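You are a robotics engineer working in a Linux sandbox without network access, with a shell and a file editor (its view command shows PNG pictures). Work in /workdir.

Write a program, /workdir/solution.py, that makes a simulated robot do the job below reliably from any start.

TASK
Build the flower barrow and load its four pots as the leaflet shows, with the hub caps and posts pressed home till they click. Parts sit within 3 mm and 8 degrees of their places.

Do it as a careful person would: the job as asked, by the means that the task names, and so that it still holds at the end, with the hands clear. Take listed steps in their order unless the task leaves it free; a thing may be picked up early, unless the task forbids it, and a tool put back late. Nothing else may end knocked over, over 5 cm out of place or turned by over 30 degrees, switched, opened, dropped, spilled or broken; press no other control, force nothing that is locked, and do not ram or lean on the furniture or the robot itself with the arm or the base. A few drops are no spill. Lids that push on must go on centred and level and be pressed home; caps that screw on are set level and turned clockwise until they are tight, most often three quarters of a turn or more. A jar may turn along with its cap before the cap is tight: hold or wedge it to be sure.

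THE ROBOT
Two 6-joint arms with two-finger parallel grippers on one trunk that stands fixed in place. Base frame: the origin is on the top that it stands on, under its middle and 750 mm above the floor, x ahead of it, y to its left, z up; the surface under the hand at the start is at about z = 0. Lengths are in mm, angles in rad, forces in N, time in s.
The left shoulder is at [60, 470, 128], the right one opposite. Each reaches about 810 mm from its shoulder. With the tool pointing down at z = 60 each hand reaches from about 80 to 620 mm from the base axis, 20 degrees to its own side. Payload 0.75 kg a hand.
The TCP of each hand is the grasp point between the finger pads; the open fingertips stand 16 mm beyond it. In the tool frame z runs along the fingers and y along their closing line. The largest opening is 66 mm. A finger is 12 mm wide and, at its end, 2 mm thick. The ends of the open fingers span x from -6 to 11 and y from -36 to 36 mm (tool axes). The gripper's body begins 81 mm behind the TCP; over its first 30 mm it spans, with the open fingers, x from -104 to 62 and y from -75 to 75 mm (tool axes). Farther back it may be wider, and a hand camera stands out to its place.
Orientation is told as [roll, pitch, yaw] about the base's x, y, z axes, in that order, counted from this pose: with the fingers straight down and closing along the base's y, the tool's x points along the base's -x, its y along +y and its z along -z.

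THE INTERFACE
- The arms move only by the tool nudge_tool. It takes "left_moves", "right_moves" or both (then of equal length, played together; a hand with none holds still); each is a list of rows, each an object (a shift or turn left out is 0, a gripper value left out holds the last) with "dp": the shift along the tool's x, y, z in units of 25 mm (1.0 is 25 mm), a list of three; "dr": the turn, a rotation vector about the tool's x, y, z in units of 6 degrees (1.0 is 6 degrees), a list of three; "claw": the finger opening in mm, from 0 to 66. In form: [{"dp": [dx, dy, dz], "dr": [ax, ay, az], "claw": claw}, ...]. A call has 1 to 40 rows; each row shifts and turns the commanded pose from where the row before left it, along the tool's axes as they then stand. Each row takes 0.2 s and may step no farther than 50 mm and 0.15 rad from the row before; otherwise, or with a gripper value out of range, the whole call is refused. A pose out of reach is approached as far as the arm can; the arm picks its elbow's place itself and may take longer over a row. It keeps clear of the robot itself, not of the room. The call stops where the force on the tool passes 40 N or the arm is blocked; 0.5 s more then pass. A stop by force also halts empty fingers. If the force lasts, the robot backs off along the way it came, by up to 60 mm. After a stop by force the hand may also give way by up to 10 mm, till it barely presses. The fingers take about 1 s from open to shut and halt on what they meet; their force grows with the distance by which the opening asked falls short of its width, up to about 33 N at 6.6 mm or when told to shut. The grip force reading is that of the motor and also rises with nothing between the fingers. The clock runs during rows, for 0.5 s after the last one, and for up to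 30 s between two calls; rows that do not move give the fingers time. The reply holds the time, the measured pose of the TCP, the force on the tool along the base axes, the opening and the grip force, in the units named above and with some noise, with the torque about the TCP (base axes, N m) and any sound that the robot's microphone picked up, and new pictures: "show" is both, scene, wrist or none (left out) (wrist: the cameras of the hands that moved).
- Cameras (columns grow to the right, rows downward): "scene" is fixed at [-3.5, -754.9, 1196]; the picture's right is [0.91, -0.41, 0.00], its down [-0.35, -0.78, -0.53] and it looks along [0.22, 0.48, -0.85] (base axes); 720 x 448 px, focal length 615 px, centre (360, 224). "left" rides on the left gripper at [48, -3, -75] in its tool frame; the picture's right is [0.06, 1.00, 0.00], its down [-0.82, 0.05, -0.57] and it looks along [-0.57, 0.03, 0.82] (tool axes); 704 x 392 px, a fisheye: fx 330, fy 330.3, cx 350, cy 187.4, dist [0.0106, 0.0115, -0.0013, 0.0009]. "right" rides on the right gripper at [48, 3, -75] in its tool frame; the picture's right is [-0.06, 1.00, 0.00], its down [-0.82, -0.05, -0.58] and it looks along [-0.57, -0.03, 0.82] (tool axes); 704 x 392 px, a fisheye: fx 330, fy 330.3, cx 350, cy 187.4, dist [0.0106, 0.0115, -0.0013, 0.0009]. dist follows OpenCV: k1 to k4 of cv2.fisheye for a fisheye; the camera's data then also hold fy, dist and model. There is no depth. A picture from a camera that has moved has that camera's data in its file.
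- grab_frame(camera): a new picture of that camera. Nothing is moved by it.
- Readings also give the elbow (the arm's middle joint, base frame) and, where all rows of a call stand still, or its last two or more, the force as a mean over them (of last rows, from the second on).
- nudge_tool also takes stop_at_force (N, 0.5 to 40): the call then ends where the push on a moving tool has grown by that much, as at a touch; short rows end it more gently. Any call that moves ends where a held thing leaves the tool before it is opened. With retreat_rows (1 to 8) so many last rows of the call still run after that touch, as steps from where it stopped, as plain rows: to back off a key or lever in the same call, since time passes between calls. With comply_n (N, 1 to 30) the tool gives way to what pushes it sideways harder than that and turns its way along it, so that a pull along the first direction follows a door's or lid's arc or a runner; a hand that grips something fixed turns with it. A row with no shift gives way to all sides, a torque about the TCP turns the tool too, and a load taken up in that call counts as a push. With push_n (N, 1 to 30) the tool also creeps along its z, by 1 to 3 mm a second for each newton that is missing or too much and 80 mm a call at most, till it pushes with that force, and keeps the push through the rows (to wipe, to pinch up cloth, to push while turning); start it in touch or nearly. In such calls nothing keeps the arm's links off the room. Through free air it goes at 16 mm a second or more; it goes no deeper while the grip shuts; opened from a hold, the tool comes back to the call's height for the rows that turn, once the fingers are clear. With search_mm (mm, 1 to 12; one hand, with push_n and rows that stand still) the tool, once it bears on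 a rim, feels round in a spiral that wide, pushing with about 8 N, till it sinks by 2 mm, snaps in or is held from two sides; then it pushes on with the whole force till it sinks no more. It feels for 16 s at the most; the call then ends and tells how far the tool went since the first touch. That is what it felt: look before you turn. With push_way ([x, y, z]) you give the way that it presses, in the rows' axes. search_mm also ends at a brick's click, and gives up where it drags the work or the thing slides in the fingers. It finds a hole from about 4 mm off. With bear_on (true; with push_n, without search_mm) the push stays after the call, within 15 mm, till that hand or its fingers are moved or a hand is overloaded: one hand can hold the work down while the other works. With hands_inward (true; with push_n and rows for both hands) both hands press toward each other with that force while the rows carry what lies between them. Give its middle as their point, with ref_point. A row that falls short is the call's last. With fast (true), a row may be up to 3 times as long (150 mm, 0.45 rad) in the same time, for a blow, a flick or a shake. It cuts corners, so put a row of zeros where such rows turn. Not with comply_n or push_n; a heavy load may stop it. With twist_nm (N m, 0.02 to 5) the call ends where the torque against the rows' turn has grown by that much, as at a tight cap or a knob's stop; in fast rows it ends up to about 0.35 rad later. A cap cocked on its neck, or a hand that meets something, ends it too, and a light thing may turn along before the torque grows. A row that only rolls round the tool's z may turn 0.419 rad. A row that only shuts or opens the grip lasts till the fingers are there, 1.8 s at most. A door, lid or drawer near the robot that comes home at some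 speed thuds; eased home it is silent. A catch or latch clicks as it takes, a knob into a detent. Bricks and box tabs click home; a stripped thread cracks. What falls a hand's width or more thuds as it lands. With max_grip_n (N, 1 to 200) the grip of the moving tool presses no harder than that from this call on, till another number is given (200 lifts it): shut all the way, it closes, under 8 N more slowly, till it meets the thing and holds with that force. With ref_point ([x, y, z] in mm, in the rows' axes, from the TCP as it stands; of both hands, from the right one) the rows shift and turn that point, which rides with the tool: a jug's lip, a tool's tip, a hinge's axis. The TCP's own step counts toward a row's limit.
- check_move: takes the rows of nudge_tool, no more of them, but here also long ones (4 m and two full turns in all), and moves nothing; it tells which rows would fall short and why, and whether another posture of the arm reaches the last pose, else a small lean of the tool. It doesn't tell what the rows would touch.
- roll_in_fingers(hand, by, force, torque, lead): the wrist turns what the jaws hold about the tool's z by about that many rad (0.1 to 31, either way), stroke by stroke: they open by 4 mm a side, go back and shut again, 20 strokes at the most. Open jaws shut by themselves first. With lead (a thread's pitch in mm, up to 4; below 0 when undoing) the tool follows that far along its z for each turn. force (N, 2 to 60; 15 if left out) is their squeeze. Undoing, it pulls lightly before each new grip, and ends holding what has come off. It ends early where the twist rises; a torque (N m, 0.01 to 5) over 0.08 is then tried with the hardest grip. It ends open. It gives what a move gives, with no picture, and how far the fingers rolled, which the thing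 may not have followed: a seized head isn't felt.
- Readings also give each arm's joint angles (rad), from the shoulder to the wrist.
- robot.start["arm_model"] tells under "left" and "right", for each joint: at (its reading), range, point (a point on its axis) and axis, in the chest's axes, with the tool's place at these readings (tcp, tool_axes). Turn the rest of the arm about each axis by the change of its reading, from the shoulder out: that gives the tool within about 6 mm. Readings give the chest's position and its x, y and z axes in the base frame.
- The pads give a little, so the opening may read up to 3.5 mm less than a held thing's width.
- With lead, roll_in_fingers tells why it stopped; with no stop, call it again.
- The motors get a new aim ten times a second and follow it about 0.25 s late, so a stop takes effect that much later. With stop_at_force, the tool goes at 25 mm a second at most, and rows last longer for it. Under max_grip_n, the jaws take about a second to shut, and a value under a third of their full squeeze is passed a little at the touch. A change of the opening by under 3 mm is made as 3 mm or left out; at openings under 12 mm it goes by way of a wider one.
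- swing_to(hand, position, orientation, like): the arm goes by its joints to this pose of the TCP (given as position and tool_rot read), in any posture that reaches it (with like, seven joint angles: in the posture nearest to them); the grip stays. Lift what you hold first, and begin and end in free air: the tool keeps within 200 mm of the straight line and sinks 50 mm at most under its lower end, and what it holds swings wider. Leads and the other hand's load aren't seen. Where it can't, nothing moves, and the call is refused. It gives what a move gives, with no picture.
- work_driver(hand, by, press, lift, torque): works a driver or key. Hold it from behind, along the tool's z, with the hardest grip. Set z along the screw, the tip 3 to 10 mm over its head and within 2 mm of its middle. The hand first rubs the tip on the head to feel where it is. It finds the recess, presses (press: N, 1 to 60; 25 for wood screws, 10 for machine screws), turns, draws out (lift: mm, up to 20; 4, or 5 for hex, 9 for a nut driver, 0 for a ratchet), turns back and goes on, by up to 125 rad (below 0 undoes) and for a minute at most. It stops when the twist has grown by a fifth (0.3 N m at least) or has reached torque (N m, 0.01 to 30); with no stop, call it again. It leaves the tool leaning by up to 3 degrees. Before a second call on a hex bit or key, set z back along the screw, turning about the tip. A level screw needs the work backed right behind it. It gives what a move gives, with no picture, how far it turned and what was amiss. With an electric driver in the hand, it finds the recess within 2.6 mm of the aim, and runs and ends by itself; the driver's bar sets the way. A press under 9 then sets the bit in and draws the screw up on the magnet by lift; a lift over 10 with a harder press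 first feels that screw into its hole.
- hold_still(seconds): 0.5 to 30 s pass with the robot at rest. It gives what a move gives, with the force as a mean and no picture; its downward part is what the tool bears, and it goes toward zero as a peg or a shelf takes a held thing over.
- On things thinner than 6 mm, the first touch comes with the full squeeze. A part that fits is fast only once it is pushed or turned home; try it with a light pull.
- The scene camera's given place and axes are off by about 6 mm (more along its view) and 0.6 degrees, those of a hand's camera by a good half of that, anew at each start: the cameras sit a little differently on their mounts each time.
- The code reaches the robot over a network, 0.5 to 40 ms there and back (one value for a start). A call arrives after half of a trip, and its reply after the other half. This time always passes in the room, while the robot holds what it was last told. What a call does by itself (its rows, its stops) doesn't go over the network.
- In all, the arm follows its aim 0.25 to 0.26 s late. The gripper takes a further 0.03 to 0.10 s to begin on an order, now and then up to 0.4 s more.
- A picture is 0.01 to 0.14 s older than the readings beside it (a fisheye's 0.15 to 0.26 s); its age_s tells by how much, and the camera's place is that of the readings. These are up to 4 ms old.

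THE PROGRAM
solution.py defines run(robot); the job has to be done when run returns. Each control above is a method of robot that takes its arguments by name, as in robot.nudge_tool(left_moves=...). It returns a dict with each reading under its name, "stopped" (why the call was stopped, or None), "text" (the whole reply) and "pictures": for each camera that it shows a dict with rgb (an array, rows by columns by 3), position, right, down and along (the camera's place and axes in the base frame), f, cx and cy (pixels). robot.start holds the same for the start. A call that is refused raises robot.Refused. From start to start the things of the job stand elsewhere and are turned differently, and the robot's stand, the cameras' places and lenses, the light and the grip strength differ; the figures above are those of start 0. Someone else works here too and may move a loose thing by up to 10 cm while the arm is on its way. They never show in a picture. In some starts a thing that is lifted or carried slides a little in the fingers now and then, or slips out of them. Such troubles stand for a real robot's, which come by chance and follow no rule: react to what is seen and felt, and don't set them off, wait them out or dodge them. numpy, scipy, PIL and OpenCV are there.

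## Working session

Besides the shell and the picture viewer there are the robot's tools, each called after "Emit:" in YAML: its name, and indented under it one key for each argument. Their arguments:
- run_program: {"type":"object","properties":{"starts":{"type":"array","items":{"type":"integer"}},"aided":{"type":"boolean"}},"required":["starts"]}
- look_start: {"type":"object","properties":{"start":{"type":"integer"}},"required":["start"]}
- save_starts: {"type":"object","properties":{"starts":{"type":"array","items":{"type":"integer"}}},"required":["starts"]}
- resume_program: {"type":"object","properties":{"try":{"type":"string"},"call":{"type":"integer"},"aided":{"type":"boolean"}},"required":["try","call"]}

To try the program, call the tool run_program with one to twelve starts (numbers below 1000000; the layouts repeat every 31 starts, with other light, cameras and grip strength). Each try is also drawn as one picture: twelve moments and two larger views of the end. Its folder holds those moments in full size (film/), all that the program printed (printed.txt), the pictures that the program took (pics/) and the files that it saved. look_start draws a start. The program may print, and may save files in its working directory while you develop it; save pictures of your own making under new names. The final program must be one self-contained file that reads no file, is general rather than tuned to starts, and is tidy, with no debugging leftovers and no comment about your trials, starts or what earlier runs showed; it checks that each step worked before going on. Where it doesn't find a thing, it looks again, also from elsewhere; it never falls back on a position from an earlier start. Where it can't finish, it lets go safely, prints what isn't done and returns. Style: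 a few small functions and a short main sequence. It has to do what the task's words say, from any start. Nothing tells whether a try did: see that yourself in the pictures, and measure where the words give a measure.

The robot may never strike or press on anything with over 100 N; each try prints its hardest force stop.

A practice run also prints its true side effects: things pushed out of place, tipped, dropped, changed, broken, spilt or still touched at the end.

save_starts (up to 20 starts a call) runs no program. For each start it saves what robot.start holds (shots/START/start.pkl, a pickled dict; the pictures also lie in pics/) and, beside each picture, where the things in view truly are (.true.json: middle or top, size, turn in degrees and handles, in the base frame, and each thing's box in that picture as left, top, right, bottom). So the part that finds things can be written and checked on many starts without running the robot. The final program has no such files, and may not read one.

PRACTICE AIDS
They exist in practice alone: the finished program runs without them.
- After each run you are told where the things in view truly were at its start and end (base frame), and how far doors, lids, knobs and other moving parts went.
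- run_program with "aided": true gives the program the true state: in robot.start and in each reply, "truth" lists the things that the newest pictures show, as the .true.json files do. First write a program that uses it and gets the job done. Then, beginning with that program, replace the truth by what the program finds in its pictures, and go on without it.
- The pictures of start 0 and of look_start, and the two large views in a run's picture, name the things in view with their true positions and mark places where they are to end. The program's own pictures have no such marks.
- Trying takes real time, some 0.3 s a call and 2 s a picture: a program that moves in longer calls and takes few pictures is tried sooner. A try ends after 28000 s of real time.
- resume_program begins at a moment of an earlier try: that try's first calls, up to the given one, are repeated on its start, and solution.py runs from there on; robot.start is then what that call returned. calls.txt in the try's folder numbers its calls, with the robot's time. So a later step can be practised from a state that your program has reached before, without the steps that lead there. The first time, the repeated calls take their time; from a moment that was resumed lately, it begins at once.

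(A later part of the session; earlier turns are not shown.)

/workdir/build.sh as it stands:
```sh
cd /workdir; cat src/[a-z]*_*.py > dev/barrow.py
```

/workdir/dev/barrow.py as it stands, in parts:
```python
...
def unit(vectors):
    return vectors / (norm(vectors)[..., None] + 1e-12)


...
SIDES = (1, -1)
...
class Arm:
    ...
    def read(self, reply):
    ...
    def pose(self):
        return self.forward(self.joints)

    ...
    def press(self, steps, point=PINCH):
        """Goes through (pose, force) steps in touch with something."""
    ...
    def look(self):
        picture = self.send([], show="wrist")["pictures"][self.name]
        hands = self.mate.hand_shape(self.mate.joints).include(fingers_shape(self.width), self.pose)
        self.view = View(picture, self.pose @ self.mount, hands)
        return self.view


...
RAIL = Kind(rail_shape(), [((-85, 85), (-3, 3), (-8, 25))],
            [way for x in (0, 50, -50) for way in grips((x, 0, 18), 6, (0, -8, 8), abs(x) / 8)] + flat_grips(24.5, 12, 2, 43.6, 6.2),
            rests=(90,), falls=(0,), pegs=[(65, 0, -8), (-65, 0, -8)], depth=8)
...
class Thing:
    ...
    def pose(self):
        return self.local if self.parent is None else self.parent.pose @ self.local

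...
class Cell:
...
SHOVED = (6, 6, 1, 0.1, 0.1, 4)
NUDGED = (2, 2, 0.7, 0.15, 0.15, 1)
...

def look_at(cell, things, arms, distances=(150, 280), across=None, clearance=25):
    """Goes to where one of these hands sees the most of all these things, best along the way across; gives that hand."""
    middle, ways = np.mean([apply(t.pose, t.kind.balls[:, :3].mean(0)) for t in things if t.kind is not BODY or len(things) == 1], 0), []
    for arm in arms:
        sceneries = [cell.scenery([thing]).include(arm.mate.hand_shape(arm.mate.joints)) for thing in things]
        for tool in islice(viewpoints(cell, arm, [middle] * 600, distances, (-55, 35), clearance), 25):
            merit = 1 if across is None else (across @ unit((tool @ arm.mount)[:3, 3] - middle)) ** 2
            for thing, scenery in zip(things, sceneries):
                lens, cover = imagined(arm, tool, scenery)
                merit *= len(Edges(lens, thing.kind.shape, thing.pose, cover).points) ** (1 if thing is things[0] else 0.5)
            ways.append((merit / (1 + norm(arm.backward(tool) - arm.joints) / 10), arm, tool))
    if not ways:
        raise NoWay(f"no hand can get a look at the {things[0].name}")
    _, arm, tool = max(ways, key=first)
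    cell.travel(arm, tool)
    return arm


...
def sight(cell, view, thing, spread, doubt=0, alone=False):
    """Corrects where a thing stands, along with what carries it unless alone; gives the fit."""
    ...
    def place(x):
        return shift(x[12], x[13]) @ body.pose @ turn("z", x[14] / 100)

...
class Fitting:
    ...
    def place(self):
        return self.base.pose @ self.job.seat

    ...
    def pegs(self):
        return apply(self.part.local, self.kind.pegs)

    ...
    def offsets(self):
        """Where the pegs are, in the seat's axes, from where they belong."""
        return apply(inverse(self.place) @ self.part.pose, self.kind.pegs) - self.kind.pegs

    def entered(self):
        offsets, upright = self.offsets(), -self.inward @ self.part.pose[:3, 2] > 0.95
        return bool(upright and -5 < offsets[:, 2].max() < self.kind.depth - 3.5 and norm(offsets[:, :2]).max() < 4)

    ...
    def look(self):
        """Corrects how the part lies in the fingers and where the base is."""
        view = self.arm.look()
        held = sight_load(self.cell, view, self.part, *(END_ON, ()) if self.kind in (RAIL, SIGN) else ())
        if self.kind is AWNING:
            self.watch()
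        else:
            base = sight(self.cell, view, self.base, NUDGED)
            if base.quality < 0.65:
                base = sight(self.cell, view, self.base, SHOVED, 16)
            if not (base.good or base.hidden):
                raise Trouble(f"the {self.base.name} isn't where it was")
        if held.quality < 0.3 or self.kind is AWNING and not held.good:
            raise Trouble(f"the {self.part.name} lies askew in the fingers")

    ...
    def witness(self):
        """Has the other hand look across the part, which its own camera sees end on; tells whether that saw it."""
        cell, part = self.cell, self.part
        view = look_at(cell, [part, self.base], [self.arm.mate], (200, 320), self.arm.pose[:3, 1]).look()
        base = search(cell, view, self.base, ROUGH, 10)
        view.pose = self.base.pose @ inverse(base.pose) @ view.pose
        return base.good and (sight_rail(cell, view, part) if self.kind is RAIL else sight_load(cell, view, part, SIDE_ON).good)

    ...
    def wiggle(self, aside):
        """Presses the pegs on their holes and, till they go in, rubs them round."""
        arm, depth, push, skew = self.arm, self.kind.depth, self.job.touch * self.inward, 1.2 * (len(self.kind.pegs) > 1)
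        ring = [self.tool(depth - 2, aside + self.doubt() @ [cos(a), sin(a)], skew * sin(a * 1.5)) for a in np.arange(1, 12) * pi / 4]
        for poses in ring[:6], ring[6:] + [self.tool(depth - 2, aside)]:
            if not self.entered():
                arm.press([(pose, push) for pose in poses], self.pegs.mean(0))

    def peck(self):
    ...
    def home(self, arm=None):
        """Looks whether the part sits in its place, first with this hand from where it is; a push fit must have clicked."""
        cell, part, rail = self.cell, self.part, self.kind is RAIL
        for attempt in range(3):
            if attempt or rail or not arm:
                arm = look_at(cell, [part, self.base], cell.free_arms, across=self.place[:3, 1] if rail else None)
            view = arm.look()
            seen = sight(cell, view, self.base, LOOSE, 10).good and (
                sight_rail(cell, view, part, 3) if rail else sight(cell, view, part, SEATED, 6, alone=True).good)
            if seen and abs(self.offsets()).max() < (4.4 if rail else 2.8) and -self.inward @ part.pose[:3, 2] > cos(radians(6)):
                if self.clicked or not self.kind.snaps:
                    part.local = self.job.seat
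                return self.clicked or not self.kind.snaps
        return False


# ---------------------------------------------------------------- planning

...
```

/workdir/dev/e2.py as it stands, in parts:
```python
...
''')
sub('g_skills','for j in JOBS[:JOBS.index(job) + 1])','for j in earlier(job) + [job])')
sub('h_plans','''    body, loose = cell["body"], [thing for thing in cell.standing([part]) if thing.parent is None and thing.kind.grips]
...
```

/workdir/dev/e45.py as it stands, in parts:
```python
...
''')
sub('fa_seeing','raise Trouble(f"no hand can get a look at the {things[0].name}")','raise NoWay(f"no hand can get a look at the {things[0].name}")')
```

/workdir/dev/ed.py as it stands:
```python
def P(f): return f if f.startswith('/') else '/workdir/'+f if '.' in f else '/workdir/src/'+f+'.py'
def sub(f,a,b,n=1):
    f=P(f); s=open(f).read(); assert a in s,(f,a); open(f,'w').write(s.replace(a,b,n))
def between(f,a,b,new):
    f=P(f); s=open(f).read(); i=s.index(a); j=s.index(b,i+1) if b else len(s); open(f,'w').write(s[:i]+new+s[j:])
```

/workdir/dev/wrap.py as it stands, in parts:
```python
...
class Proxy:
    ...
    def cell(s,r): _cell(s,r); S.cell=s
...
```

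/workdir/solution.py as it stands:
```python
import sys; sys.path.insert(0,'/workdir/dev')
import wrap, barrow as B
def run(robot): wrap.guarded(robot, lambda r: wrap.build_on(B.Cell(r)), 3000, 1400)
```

```bash
cd /workdir/dev; python - <<'E'
from ed import *
sub('g_skills','''            base = sight(self.cell, view, self.base, NUDGED)
            if base.quality < 0.65:
                base = sight(self.cell, view, self.base, SHOVED, 16)
            if not (base.good or base.hidden):
''','''            near = sight(self.cell, view, self.base, NUDGED)
            base = sight(self.cell, view, self.base, SHOVED, 16) if near.quality < 0.65 else near
            if not (base.good or base.hidden or near.quality > 0.35):
''')
sub('g_skills','''            if not self.entered():
                arm.press([(pose, push) for pose in poses], self.pegs.mean(0))
''','''            if not self.entered() or self.kind is RAIL and self.offsets()[:, 2].mean() > 1.8:  # half way in may be one peg alone
                arm.press([(pose, push) for pose in poses], self.pegs.mean(0))
''')
sub('g_skills','''        cell, part, rail = self.cell, self.part, self.kind is RAIL
        for attempt in range(3):
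            if attempt or rail or not arm:
                arm = look_at(cell, [part, self.base], cell.free_arms, across=self.place[:3, 1] if rail else None)
''','''        cell, part, rail = self.cell, self.part, self.kind is RAIL
        outward = self.base.pose[:3, 1] * np.sign(self.job.seat[1, 3])
        for attempt in range(3):
            if attempt or rail or not arm:
                arm = look_at(cell, [part, self.base], cell.free_arms, sides=[outward] * rail)
''')
sub('g_skills','''                return self.clicked or not self.kind.snaps
        return False
''','''                return self.clicked or not self.kind.snaps
            if seen and rail and self.offsets()[:, 2].max() > self.kind.depth - 1:
                break
        return False
''')
sub('g_skills','''(200, 320), self.arm.pose[:3, 1]).look()''','''(200, 320), np.outer(SIDES, self.arm.pose[:3, 1])).look()''')
sub('fa_seeing','''distances=(150, 280), across=None, clearance=25):
    """Goes to where one of these hands sees the most of all these things, best along the way across; gives that hand."""''','''distances=(150, 280), sides=(), clearance=25):
    """Goes to where one of these hands sees the most of all these things, best from one of these sides; gives that hand."""''')
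sub('fa_seeing','''            merit = 1 if across is None else (across @ unit((tool @ arm.mount)[:3, 3] - middle)) ** 2
''','''            merit = max([0.02] + [side @ unit((tool @ arm.mount)[:3, 3] - middle) for side in sides]) ** 2
''')
E
cd ..; grep -n "look_at(" src/*.py | cut -c1-170; grep -n "^SIDES" src/*.py; sh build.sh; wc -l dev/barrow.py; grep -n -A25 "^def survey" src/fb_finding.py | cut -c1-170;  grep -n -A62 "^def find(" src/fb_finding.py | cut -c1-170
```

```text
src/fa_seeing.py:47:def look_at(cell, things, arms, distances=(150, 280), sides=(), clearance=25):
src/fb_finding.py:236:    views = [look_at(cell, [thing], cell.free_arms, near, way).look() for way in ways]
src/fb_finding.py:249:        quality = detect(cell, [look_at(cell, [thing], cell.free_arms, (190, 330)).look()], thing, 100 + thing.kind.size / 2)
src/g_skills.py:202:        view = look_at(cell, [part, self.base], [self.arm.mate], (200, 320), np.outer(SIDES, self.arm.pose[:3, 1])).look()
src/g_skills.py:213:            look_at(cell, [self.part, self.base, cell["post 1"], cell["post 2"]], [arm.mate], (270, 380), clearance=55)
src/g_skills.py:340:                arm = look_at(cell, [part, self.base], cell.free_arms, sides=[outward] * rail)
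src/b_shapes.py:5:SIDES = (1, -1)
2318 dev/barrow.py
301:def survey(cell, things, least=1):
302-    """Looks over the table, first around where these things were, till all of them are found."""
303-    odds, views = 0.01 + sum(np.exp(-norm(TABLE - thing.pose[:3, 3]) / 50) for thing in things), []
304-    for thing in things:
305-        thing.lost, thing.decoys = True, []
306-    while any(thing.lost for thing in things):
307-        if len(views) == 16:
308-            raise Trouble(f"the {next(thing.name for thing in things if thing.lost)} can't be found")
309-        views.append(look_round(cell, odds))
310-        odds = odds * (1 - 0.9 * in_sight(views[-1], cell.cover(views[-1])))
311-        if cell.ready:
312-            note_moves(cell, views[-1], cell.handled.pose)
313-        for thing in things * (len(views) >= least):
314-            if thing.lost and thing.kind is LEAFLET:
315-                find_leaflet(cell, views, thing)
316-            elif thing.lost:
317-                find(cell, views if len(views) == least else views[-1:], thing)
318-
319-
262:def find(cell, views, thing):
263-    """Seeks a lost thing in these views and, in doubt, takes a closer look."""
264-    last = thing.parent, thing.local
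265-    thing.lost = not still_there(cell, views[-1], thing)
266-    if thing.lost:
267-        quality, seemed, enough = detect(cell, views, thing), thing.pose, 0.6 if thing.kind is POST else 0.5
268-        fallen = cell.ready and thing.parent is None
269-        thing.tumbled |= fallen and quality > 0
270-        if quality and (fallen or quality < 0.72):
271-            quality = confirm(cell, thing)
272-            if fallen and quality < enough:
273-                thing.decoys.append(seemed)
274-        thing.lost = quality < enough
275-    if thing.lost and cell.ready:
276-        thing.parent, thing.local = last
277-
278-
279-def in_sight(view, cover):
280-    """How well a view shows each spot of the table, from 0 to 1."""
281-    eye = view.pose[:3, 3]
282-    depth, rays = norm(TABLE - eye), unit(TABLE - eye)
283-    shown = view.shows(view.project(TABLE), 22) & (cover.cast(eye, rays, 5)[0] > depth)
284-    return shown * np.clip((-rays[:, 2] - 0.55) / 0.15, 0, 1) * np.clip((660 - depth) / 100, 0, 1)
285-
286-
287-def look_round(cell, odds):
288-    """Takes a picture of those spots of the table that have the best odds."""
289-    ways = []
290-    for arm in cell.free_arms:
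291-        scenery = cell.scenery().include(arm.mate.hand_shape(arm.mate.joints))
292-        for tool in viewpoints(cell, arm, cell.dice.choice(TABLE, 250, p=odds / odds.sum()), (300, 450), (-35, 20)):
293-            ways.append((odds @ in_sight(*imagined(arm, tool, scenery)) / (1 + norm(arm.backward(tool) - arm.joints) / 20), arm, tool))
294-    if not ways:
295-        raise Trouble("no hand can get a look at the table")
296-    _, arm, tool = max(ways, key=first)
297-    cell.travel(arm, tool)
298-    return arm.look()
299-
300-
301-def survey(cell, things, least=1):
302-    """Looks over the table, first around where these things were, till all of them are found."""
303-    odds, views = 0.01 + sum(np.exp(-norm(TABLE - thing.pose[:3, 3]) / 50) for thing in things), []
304-    for thing in things:
305-        thing.lost, thing.decoys = True, []
306-    while any(thing.lost for thing in things):
307-        if len(views) == 16:
308-            raise Trouble(f"the {next(thing.name for thing in things if thing.lost)} can't be found")
309-        views.append(look_round(cell, odds))
310-        odds = odds * (1 - 0.9 * in_sight(views[-1], cell.cover(views[-1])))
311-        if cell.ready:
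312-            note_moves(cell, views[-1], cell.handled.pose)
313-        for thing in things * (len(views) >= least):
314-            if thing.lost and thing.kind is LEAFLET:
315-                find_leaflet(cell, views, thing)
316-            elif thing.lost:
317-                find(cell, views if len(views) == least else views[-1:], thing)
318-
319-
```

```bash
cd /workdir; sed -n 205,260p src/fb_finding.py | cut -c1-170; ./lv.sh 030 223 "JOB rail 2" 3 >/dev/null; grep -n "rail" runs/028_start203/printed.txt | head -5; grep -h -A60 "TROUBLE the rail . isn't home" runs/02[679]_start*/log.txt | grep -v -E "move |relax|claw|look_at|LOOK|note_moves" | sed -e 's/  */ /g' | cut -c1-150 | head -60
```

```text
    """The other ways in which a loose thing may lie at its place."""
    points, kind = apply(thing.pose, thing.kind.shape.points), thing.kind
    middle = apply(thing.pose, (0, 0, (kind.balls[:, 2].min() + kind.balls[:, 2].max()) / 2))
    place = shift(*middle[:2], points[:, 2].min()) @ turn("z", heading(thing.pose))
    return [place @ s @ rest for s, rest in product(ROUND[::3] if kind.size < 60 else EITHER_WAY, kind.rests + kind.falls)]


def borne_out(cell, views, thing, pose):
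    """Fits a loose thing, from this pose, to each view in turn; gives (balance of its edges, their share seen, pose)."""
    fits, thing.local = [], pose
    for view in views:
        fits.append(sight(cell, view, thing, LYING, 8 * (thing.kind.size > 60)))
    return sum(fit.balance for fit in fits), np.median([fit.quality for fit in fits]), thing.local


def leaning(cell, views, thing):
    """The pose at which the lines of sight to a thing, fitted freely in each view, cross."""
    fits, points = [(view, search(cell, view, thing, ASKEW, 20)) for view in views], thing.kind.balls[::3, :3]

    def misfit(six):
        moved = apply(thing.pose @ twist(six), points)
        errors = [(view.project(moved) - view.project(apply(fit.pose, points))).ravel() * fit.quality ** 3 for view, fit in fits]
        return np.concatenate(errors + [six / 10])

    return thing.pose @ twist(least_squares(misfit, np.zeros(6), loss="soft_l1").x)


def examine(cell, thing):
    """Finds out how a loose thing lies, by close looks from several sides; gives the share of its edges seen in them."""
    near = (135 + thing.kind.size / 3, 190 + thing.kind.size / 2)
    ways = [unit(s[:3, 0] + 2 * Z) for s in ROUND[::6]] if thing.kind is POST else [s[:3, 0] for s in ROUND[:12:3]]
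    views = [look_at(cell, [thing], cell.free_arms, near, way).look() for way in ways]
    best = max((borne_out(cell, views, thing, pose) for pose in [thing.pose] + postures(thing)), key=first)
    if thing.kind.size > 55 and thing.name not in FLOORS:
        thing.local = best[2]
        balance, *askew = borne_out(cell, views, thing, leaning(cell, views, thing))
        best = max(best, (balance - 15 - abs(balance) / 5, *askew), key=first)
    _, quality, thing.local = best
    return quality


def confirm(cell, thing):
    """Takes closer looks at what seems to be a thing; gives the share of its edges seen in them."""
    try:
        quality = detect(cell, [look_at(cell, [thing], cell.free_arms, (190, 330)).look()], thing, 100 + thing.kind.size / 2)
        return examine(cell, thing) if quality and cell.ready and thing.parent is None else quality
    except NoWay:
        return 0


def find_leaflet(cell, views, leaflet):
    looks = leaflet_portrait(cell.dice)
    score, place = likely_places(views, [evidence(cell, view, [leaflet], looks) for view in views], looks, cell.dice)[0]
    if score > 0.14:
        leaflet.local, leaflet.lost = place, False

 154 367.8 TROUBLE the rail 1 isn't home
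 154 367.8 recover
 162 386.9 survey body,rail 1
 164 391.8 find body
 164 391.8 search body q 0.77 n 379 moved [ 0.5 0.6 0. -0. -0. -0.6] [est-true [ 5.2 -3.3 -1. ] yaw -0.7 tilt 0.4/0]
 164 391.8 -> found [230.1 12.5 -1. ] [est-true [ 5.2 -3.3 -1. ] yaw -0.7 tilt 0.4/0]
 164 391.8 find rail 1
 164 391.8 search rail 1 q 0.64 n 186 moved [-1.2 -0. -0.3 -1.5 1.5 0.4] [est-true [ 8.9 -4.5 -1.2] yaw -0.2 tilt 0.8/0]
 164 391.8 detect rail 1 q 0.66 [221.6 -18.9 52.9] on body [est-true [ 5.4 -3.7 -0.9] yaw -0.9 tilt 1.7/0]
 166 397.4 detect rail 1 q 0.61 [220.8 -19.3 53.4] on body [est-true [ 4.9 -4.1 -0.4] yaw -0.4 tilt 1.4/0]
 166 397.4 -> found [220.8 -19.3 53.4] [est-true [ 4.9 -4.1 -0.4] yaw -0.4 tilt 1.4/0]
 166 397.4 === JOB rail 1 real 360s cpu 25s
 166 397.4 do_job rail 1
 166 397.4 home
 168 402.9 search body q 0.79 n 413 moved [-0.6 -0.8 2.2 -0.4 0.3 0.2] [est-true [ 4.6 -3.8 1.1] yaw -0.5 tilt 0.1/0]
 168 402.9 sight_rail True moved [ 5.5 0. 0. -0. -0. -0. ] [est-true [ 9.9 -5.9 2. ] yaw -0.3 tilt 1.8/0]
 170 406.7 search body q 0.75 n 386 moved [-0.3 -0.3 0.5 -0. 0. 0.1] [est-true [ 4.2 -4. 1.6] yaw -0.4 tilt 0.2/0]
 170 406.7 sight_rail True moved [ 1. 0. -0. 0. 0. -0.] [est-true [10.6 -6.4 2.5] yaw -0.2 tilt 1.8/0]
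 172 410.2 search body q 0.78 n 408 moved [ 0. -0.1 0. 0. 0.2 0.2] [est-true [ 4.3 -4.1 1.6] yaw -0.3 tilt 0.4/0]
 172 410.2 sight_rail True moved [-2. 0. -0. 0. -0. 0.] [est-true [ 8.9 -6.1 2.5] yaw -0.0 tilt 1.9/0]
 172 410.2 -> home False offsets [ 4.3 -0.7 0.4] [ 4.3 -1.3 0.9]
 173 414.3 take_hold left rail 1 [ 3.5 0. 29. ] 6
 175 418.9 search body q 0.90 n 294 moved [-1.9 0. -2.6 -0.2 -0.2 -0.3] [est-true [ 2.2 -3.5 -2.5] yaw -0.6 tilt 0.3/0]
 175 418.9 search rail 1 q 0.70 n 164 moved [ 0.4 0.3 0.1 0.1 -0. -0.2] [est-true [ 6.8 -5. -1.6] yaw -0.5 tilt 1.9/0]
 181 429.2 approach
 183 431.4 sight_load rail 1 q 0.62 n 116 moved [ 0.1 0.1 0. 0.4 -0. -0.5] [est-true [ 5.9 -5.2 -1.5] yaw 0.1 tilt 0.4/0]
 183 431.4 search body q 0.86 n 87 moved [-1.3 0.3 -2.9 -0. -0.4 -0.4] [est-true [ 1.9 -4.1 -2.8] yaw -0.0 tilt 0.4/0]
 183 431.4 witness
--
 520 1357.7 TROUBLE the rail 2 isn't home
 520 1357.7 recover
 528 1374.7 survey body,rail 2
 530 1379.2 find body
 530 1379.2 search body q 0.71 n 333 moved [-2.7 -0.2 0. -0. 0. -0.1] [est-true [-7. 0.5 -0.1] yaw -0.2 tilt 0.4/0]
 530 1379.2 detect body q 0.71 [228.8 9.1 0. ] on [est-true [-7. 0.6 0. ] yaw -0.2 tilt 0.0/0]
 532 1383.4 detect body q 0.21 [350.7 -5.2 0. ] on [est-true [73.8 -7.2 0. ] yaw -167.7 tilt 0.0/0]
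 532 1383.4 examine body
 538 1398.9 -> examined q 0.15 [350.7 -5.2 0. ] [est-true [73.8 -7.2 0. ] yaw -167.7 tilt 0.0/0] -537/0.15/t0 -538/0.15/t0 last -615/0.12/t0
 538 1398.9 -> LOST [231.4 8.3 -0.2] [est-true [-4.3 -0.1 -0.1] yaw -0.1 tilt 0.4/0]
 538 1398.9 find rail 2
 538 1398.9 search rail 2 q 0.66 n 158 moved [ 1.1 1.9 -0.3 0.7 -1.9 -1.3] [est-true [-0.1 -0.7 2.2] yaw 0.3 tilt 0.8/0]
 538 1398.9 detect rail 2 q 0.59 [240.4 40.6 53.6] on body [est-true [ 32.3 -11.5 -8.2] yaw 0.4 tilt 1.0/0]
 540 1403.5 detect rail 2 q 0.44 [239.8 39.4 54.1] on body [est-true [ 31.8 -12.2 -7.7] yaw 2.8 tilt 2.4/0]
 540 1403.5 -> LOST [206.4 49.8 64.3] [est-true [-1.4 -2.2 2.5] yaw 1.7 tilt 1.3/0]
 542 1408.0 find body
 542 1408.0 search body q 0.72 n 336 moved [-1.6 -1.5 -0. -0. 0. -0. ] [est-true [-6.2 -1.1 -0.1] yaw -0.1 tilt 0.4/0]
 542 1408.0 -> found [229.5 7.2 -0.2] [est-true [-6.2 -1.1 -0.1] yaw -0.1 tilt 0.4/0]
 542 1408.0 find rail 2
 542 1408.0 search rail 2 q 0.62 n 137 moved [-2.6 0.6 -0.3 0.6 1.6 1.9] [est-true [-5.4 -2.1 2.1] yaw 3.5 tilt 2.7/0]
 542 1408.0 detect rail 2 q 0.40 [237. 39. 52.7] on body [est-true [ 29.6 -12.9 -9.1] yaw 3.2 tilt 4.2/0]
 544 1411.8 detect rail 2 q 0.51 [238.1 37.8 53.9] on body [est-true [ 29.8 -14.2 -7.9] yaw 2.1 tilt 1.6/0]
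 544 1411.8 -> found [238.1 37.8 53.9] [est-true [ 29.8 -14.2 -7.9] yaw 2.1 tilt 1.6/0]
 544 1411.8 === JOB rail 2 real 1240s cpu 159s
 544 1411.8 do_job rail 2
 544 1411.8 home
 546 1419.6 search body q 0.74 n 334 moved [ 2. 1.5 0.5 -0. -0.2 -0.2] [est-true [-4. -0.2 0.4] yaw -0.4 tilt 0.5/0]
 546 1419.6 sight_rail True moved [-13. 0. 10.7 -0. 3. 0. ] [est-true [ 19.7 -10. 2.8] yaw 1.8 tilt 1.3/0]
--
 424 915.8 TROUBLE the rail 2 isn't home
 424 915.8 recover
```

```bash
cd /workdir/dev; python - <<'E'
from ed import *
sub('fb_finding','''cell.free_arms, near, way).look() for way in ways]''','''cell.free_arms, near, (way, -way)).look() for way in ways]''')
E
cd ..; sh build.sh; grep -n -A16 "^def still_there" src/*.py | cut -d- -f3- | cut -c1-170; grep -n -A50 "^def detect" src/fb_finding.py | cut -d- -f2- | cut -c1-170; grep -n -A40 "^def plan_job" src/h_plans.py | cut -d- -f2- | cut -c1-170; (cd dev; timeout 100 python dry.py 3 2>&1 | tail -3 | cut -c1-200)
```

```text
src/fb_finding.py:182:def still_there(cell, view, thing):
    """Tells whether a thing is plainly seen about where it was last; pots blur the edges of what carries them."""
    fit, laden = search(cell, view, thing, leeway(cell, thing)), any(cell[name].parent is thing for name in POTS)
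    if fit.quality > (0.56 if laden else 0.72) and fit.count > 50:
        thing.put(fit.pose, thing.parent)
        return True
    return False


def note_moves(cell, view, near):
    """Corrects the places of the loose things near a pose that a view plainly shows elsewhere; gives these things."""
    moved = []
    for thing in cell.loose([cell["body"], cell.handled]):
        last = thing.local
        if not thing.lost and apart(last, near) < 170 + thing.kind.size / 2 and not search(cell, view, thing, LYING).good:
            if detect(cell, [view], thing, 115) > 0.65 and thing.parent is None and search(cell, view, thing, LYING).balance > 15:
                moved.append(thing)
168:def detect(cell, views, thing, within=2000):
    """Puts a thing where its colours and edges suit these views best; gives the share of its edges that are seen there."""
    best, last = (0.2, 0, thing.parent, thing.local), thing.pose
    for view in views:
        for score, thing.parent, thing.local in guesses(cell, view, thing):
            if apart(thing.pose, last) < within:
                fit = search(cell, view, thing, leeway(cell, thing))
                thing.put(fit.pose, thing.parent)
                merit = score * fit.quality * fit.count ** 0.1 * (fit.count >= 14)
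                best = max(best, (merit, fit.quality, thing.parent, thing.local), key=first)
    _, quality, thing.parent, thing.local = best
    return quality


def still_there(cell, view, thing):
    """Tells whether a thing is plainly seen about where it was last; pots blur the edges of what carries them."""
    fit, laden = search(cell, view, thing, leeway(cell, thing)), any(cell[name].parent is thing for name in POTS)
    if fit.quality > (0.56 if laden else 0.72) and fit.count > 50:
        thing.put(fit.pose, thing.parent)
        return True
    return False


def note_moves(cell, view, near):
    """Corrects the places of the loose things near a pose that a view plainly shows elsewhere; gives these things."""
    moved = []
    for thing in cell.loose([cell["body"], cell.handled]):
        last = thing.local
        if not thing.lost and apart(last, near) < 170 + thing.kind.size / 2 and not search(cell, view, thing, LYING).good:
            if detect(cell, [view], thing, 115) > 0.65 and thing.parent is None and search(cell, view, thing, LYING).balance > 15:
                moved.append(thing)
            else:
                thing.parent, thing.local = None, last
    return moved


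def postures(thing):
    """The other ways in which a loose thing may lie at its place."""
    points, kind = apply(thing.pose, thing.kind.shape.points), thing.kind
    middle = apply(thing.pose, (0, 0, (kind.balls[:, 2].min() + kind.balls[:, 2].max()) / 2))
    place = shift(*middle[:2], points[:, 2].min()) @ turn("z", heading(thing.pose))
    return [place @ s @ rest for s, rest in product(ROUND[::3] if kind.size < 60 else EITHER_WAY, kind.rests + kind.falls)]


def borne_out(cell, views, thing, pose):
    """Fits a loose thing, from this pose, to each view in turn; gives (balance of its edges, their share seen, pose)."""
    fits, thing.local = [], pose
    for view in views:
        fits.append(sight(cell, view, thing, LYING, 8 * (thing.kind.size > 60)))
    return sum(fit.balance for fit in fits), np.median([fit.quality for fit in fits]), thing.local

132:def plan_job(cell, job, lodged):
    """The best way to take a part and fit it, or None."""
    part, site, ways = cell[job.name], site_of(cell, job), []
    for take, way in [(30, way) for way in all_ways(cell, part.kind)] if lodged else takes(cell, part):
        put = site.rate_fitting(job, part.kind, way)
        way.taken = way.put if lodged else way.taken
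        if put >= 0:
            ways.append((min(take, put) + put / 4 - way.drawback, way))
    return max(ways, key=first, default=(0, None))[1]


def rate_site(cell, site, takers):
    """How well the jobs can be done at a site, and the balls that the hands then fill; the barrow mustn't grow in their way."""
    scores, filled = [], []
    for job, ways in takers.items():
        part, best = cell[job.name], (-1.0, None)
        built = Room([Thing("body", BODY, site.pose)] + [Thing(j.name, cell[j.name].kind, site.pose @ j.on_body) for j in earlier(job)])
        for way in ways:
            share = 1 - way.drawback / 80
            if best[0] < 22 * share and not (part.parent and way.taking and built.gap(way.arm.filled(way.taking, OPEN), table=False) < 8):
                best = max(best, (site.rate_fitting(job, part.kind, way, 24) * share, way.filled), key=first)
        if best[0] < 4:
            return -99, None
        scores.append(best[0])
        filled.append(best[1])
    return min(scores) + np.mean(scores) / 2, np.vstack(filled)


def takers_of(cell, job):
    """The ways to hold a part in its turn, also those that need it moved first."""
    part, gone = cell[job.name], [cell["body"]] + [cell[j.name] for j in earlier(job)]
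    direct = [way for score, way in takes(cell, part, gone) if score > 3]
    moved = [Way(way.arm, way.hold, way.width, way.drawback + 30) for way in all_ways(cell, part.kind)]
    return sorted(direct + moved * (part.parent is None or not direct), key=lambda way: way.drawback)


def in_the_way(things, spot):
    barrow = Room([Thing("barrow", BARROW, spot)])
    return [t for t in things if t.parent is None and barrow.gap_to(t, t.pose) < (45 if t.kind is AWNING else 20)]


3 11/17s OK R:bluepot ->(320,-340,0) R:cap2 ->(320,-215,0) L:body ->(230,10,-150) [0,0/38] [dy 46] [0,0/38] [dy 144] [-50,0/0] [dy 185] L:cap2 [-50,0/20] [dy 199] [dy 143] [-60,0/20] [88,0/20] [-60,0/
```

```bash
cd /workdir/dev; python - <<'E'
from ed import *
sub('g_skills','''            if seen and rail and self.offsets()[:, 2].max() > self.kind.depth - 1:
                break
''','''            if seen and rail and self.offsets()[:, 2].max() > self.kind.depth - 1:
                cell.handled = self.base  # a peg stands on the deck: the rail has to be fitted anew, but not sought
                break
''')
E
cd ..; sh build.sh; cp dev/barrow.py solution.py; cp solution.py solution_031.py
python - <<'E'
import ast,builtins,re
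src=open('/workdir/solution.py').read(); t=ast.parse(src)
defined=set(dir(builtins))
for n in ast.walk(t):
    if isinstance(n,(ast.FunctionDef,ast.ClassDef)): defined.add(n.name)
    elif isinstance(n,ast.Name) and isinstance(n.ctx,ast.Store): defined.add(n.id)
    elif isinstance(n,ast.arg): defined.add(n.arg)
    elif isinstance(n,ast.alias): defined.add((n.asname or n.name).split('.')[0])
    elif isinstance(n,ast.ExceptHandler) and n.name: defined.add(n.name)
print('undefined',{n.id for n in ast.walk(t) if isinstance(n,ast.Name) and n.id not in defined})
words=re.findall(r'\w+',src)
from collections import Counter; c=Counter(words)
print('unused',[n.name for n in ast.walk(t) if isinstance(n,(ast.FunctionDef,ast.ClassDef)) and c[n.name]==1], [w for w in c if w.isupper() and c[w]==1 and len(w)>2])
print(max(map(len,src.splitlines())))
E
grep -n -E "print\(|open\(|truth|pickle|across" solution.py | cut -c1-150; head -22 solution.py | cut -c1-160; (cd dev; timeout 100 python dry.py 7 2>&1 | tail -1 | cut -c1-100)
```

```text
undefined set()
unused ['run', '__getitem__'] ['INTER_LINEAR', 'BORDER_REPLICATE', 'CV_32F', 'TM_CCORR', 'INTER_NEAREST']
149
416:        self.across = self.along[:, ::-1] * [1, -1]
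417:        beside = [shape.cast(eye, view.rays(pixels[keep] + k * self.across) @ pose[:3, :3])[1] for k in (-1.8, 1.8, -3.8, 3.8)]
426:        lines = pixels[:, None] + steps[:, None] * self.across[:, None]
440:        return pixels + offset[:, None] * self.across, score[rows, best] * (score[rows, best] > 0.08)
466:                return ((edges.pixels(pose) - found) * edges.across).sum(1)
755:        for *across, zs in bulk:
756:            ranges = np.array([*across, zs] if len(across) == 2 else [(-across[0], across[0])] * 2 + [zs], float)
757:            self.bulk.append((shift(*ranges.mean(1)), np.diff(ranges).ravel() / 2, len(across) == 1))
758:            if len(across) == 2:
762:                    skin.ring(z * Z, Z, across[0])
784:    """Grips across a plate that lies on either face, toward either end."""
790:    """Grips across the awning: to set it on its posts, to take it over in the air, and for when it lies on its back."""
841:    Its lure is how far, across its seat, that has been felt to lie from where it is seen.
1238:    across, up = dice.uniform((-210, 0), (210, 1), (150, 2)).T
1240:    return {PRINT: face(across, 297 * up ** 1.5), WOOD: np.c_[-4 - 25 * up, across, 0 * up][:50],
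1737:        """Has the other hand look across the part, which its own camera sees end on; tells whether that saw it."""
1763:        """How far off the pegs may be across their holes: most of all along the camera's sight."""
2128:    down, across = unit(given[:3, 2] + taken[:3, 2]), unit(given[:3, 2] - taken[:3, 2]) * giver.side
2130:    axes[:3, :3] = [np.cross(across, -down), across, -down]
2316:        print(f"Gave up, as {trouble}. Not done: {', '.join(job.name for job in JOBS if job not in cell.done)}.")
"""Builds the flower barrow and loads its pots.

Every part has a model of its edges. A hand's camera fits these models to find
the parts, to see how one lies in the fingers and to check that it is seated.
Lengths are in mm; poses are 4 x 4 matrices.
"""
from contextlib import suppress
from copy import copy
from functools import cache
from itertools import islice, product
from math import acos, atan2, cos, hypot, pi, radians, sin
from operator import attrgetter

import cv2
import numpy as np
from scipy.optimize import least_squares
from scipy.spatial import ConvexHull
from scipy.spatial.distance import cdist


class Trouble(Exception):
    """A step didn't work out, and may be tried again."""
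7 11/16s OK R:body ->(250,-10,165) R:wheel1 [0,0/38] [dy 103] [0,0/38] [dy 4] [-50,0/20] [dy 281] L:
```

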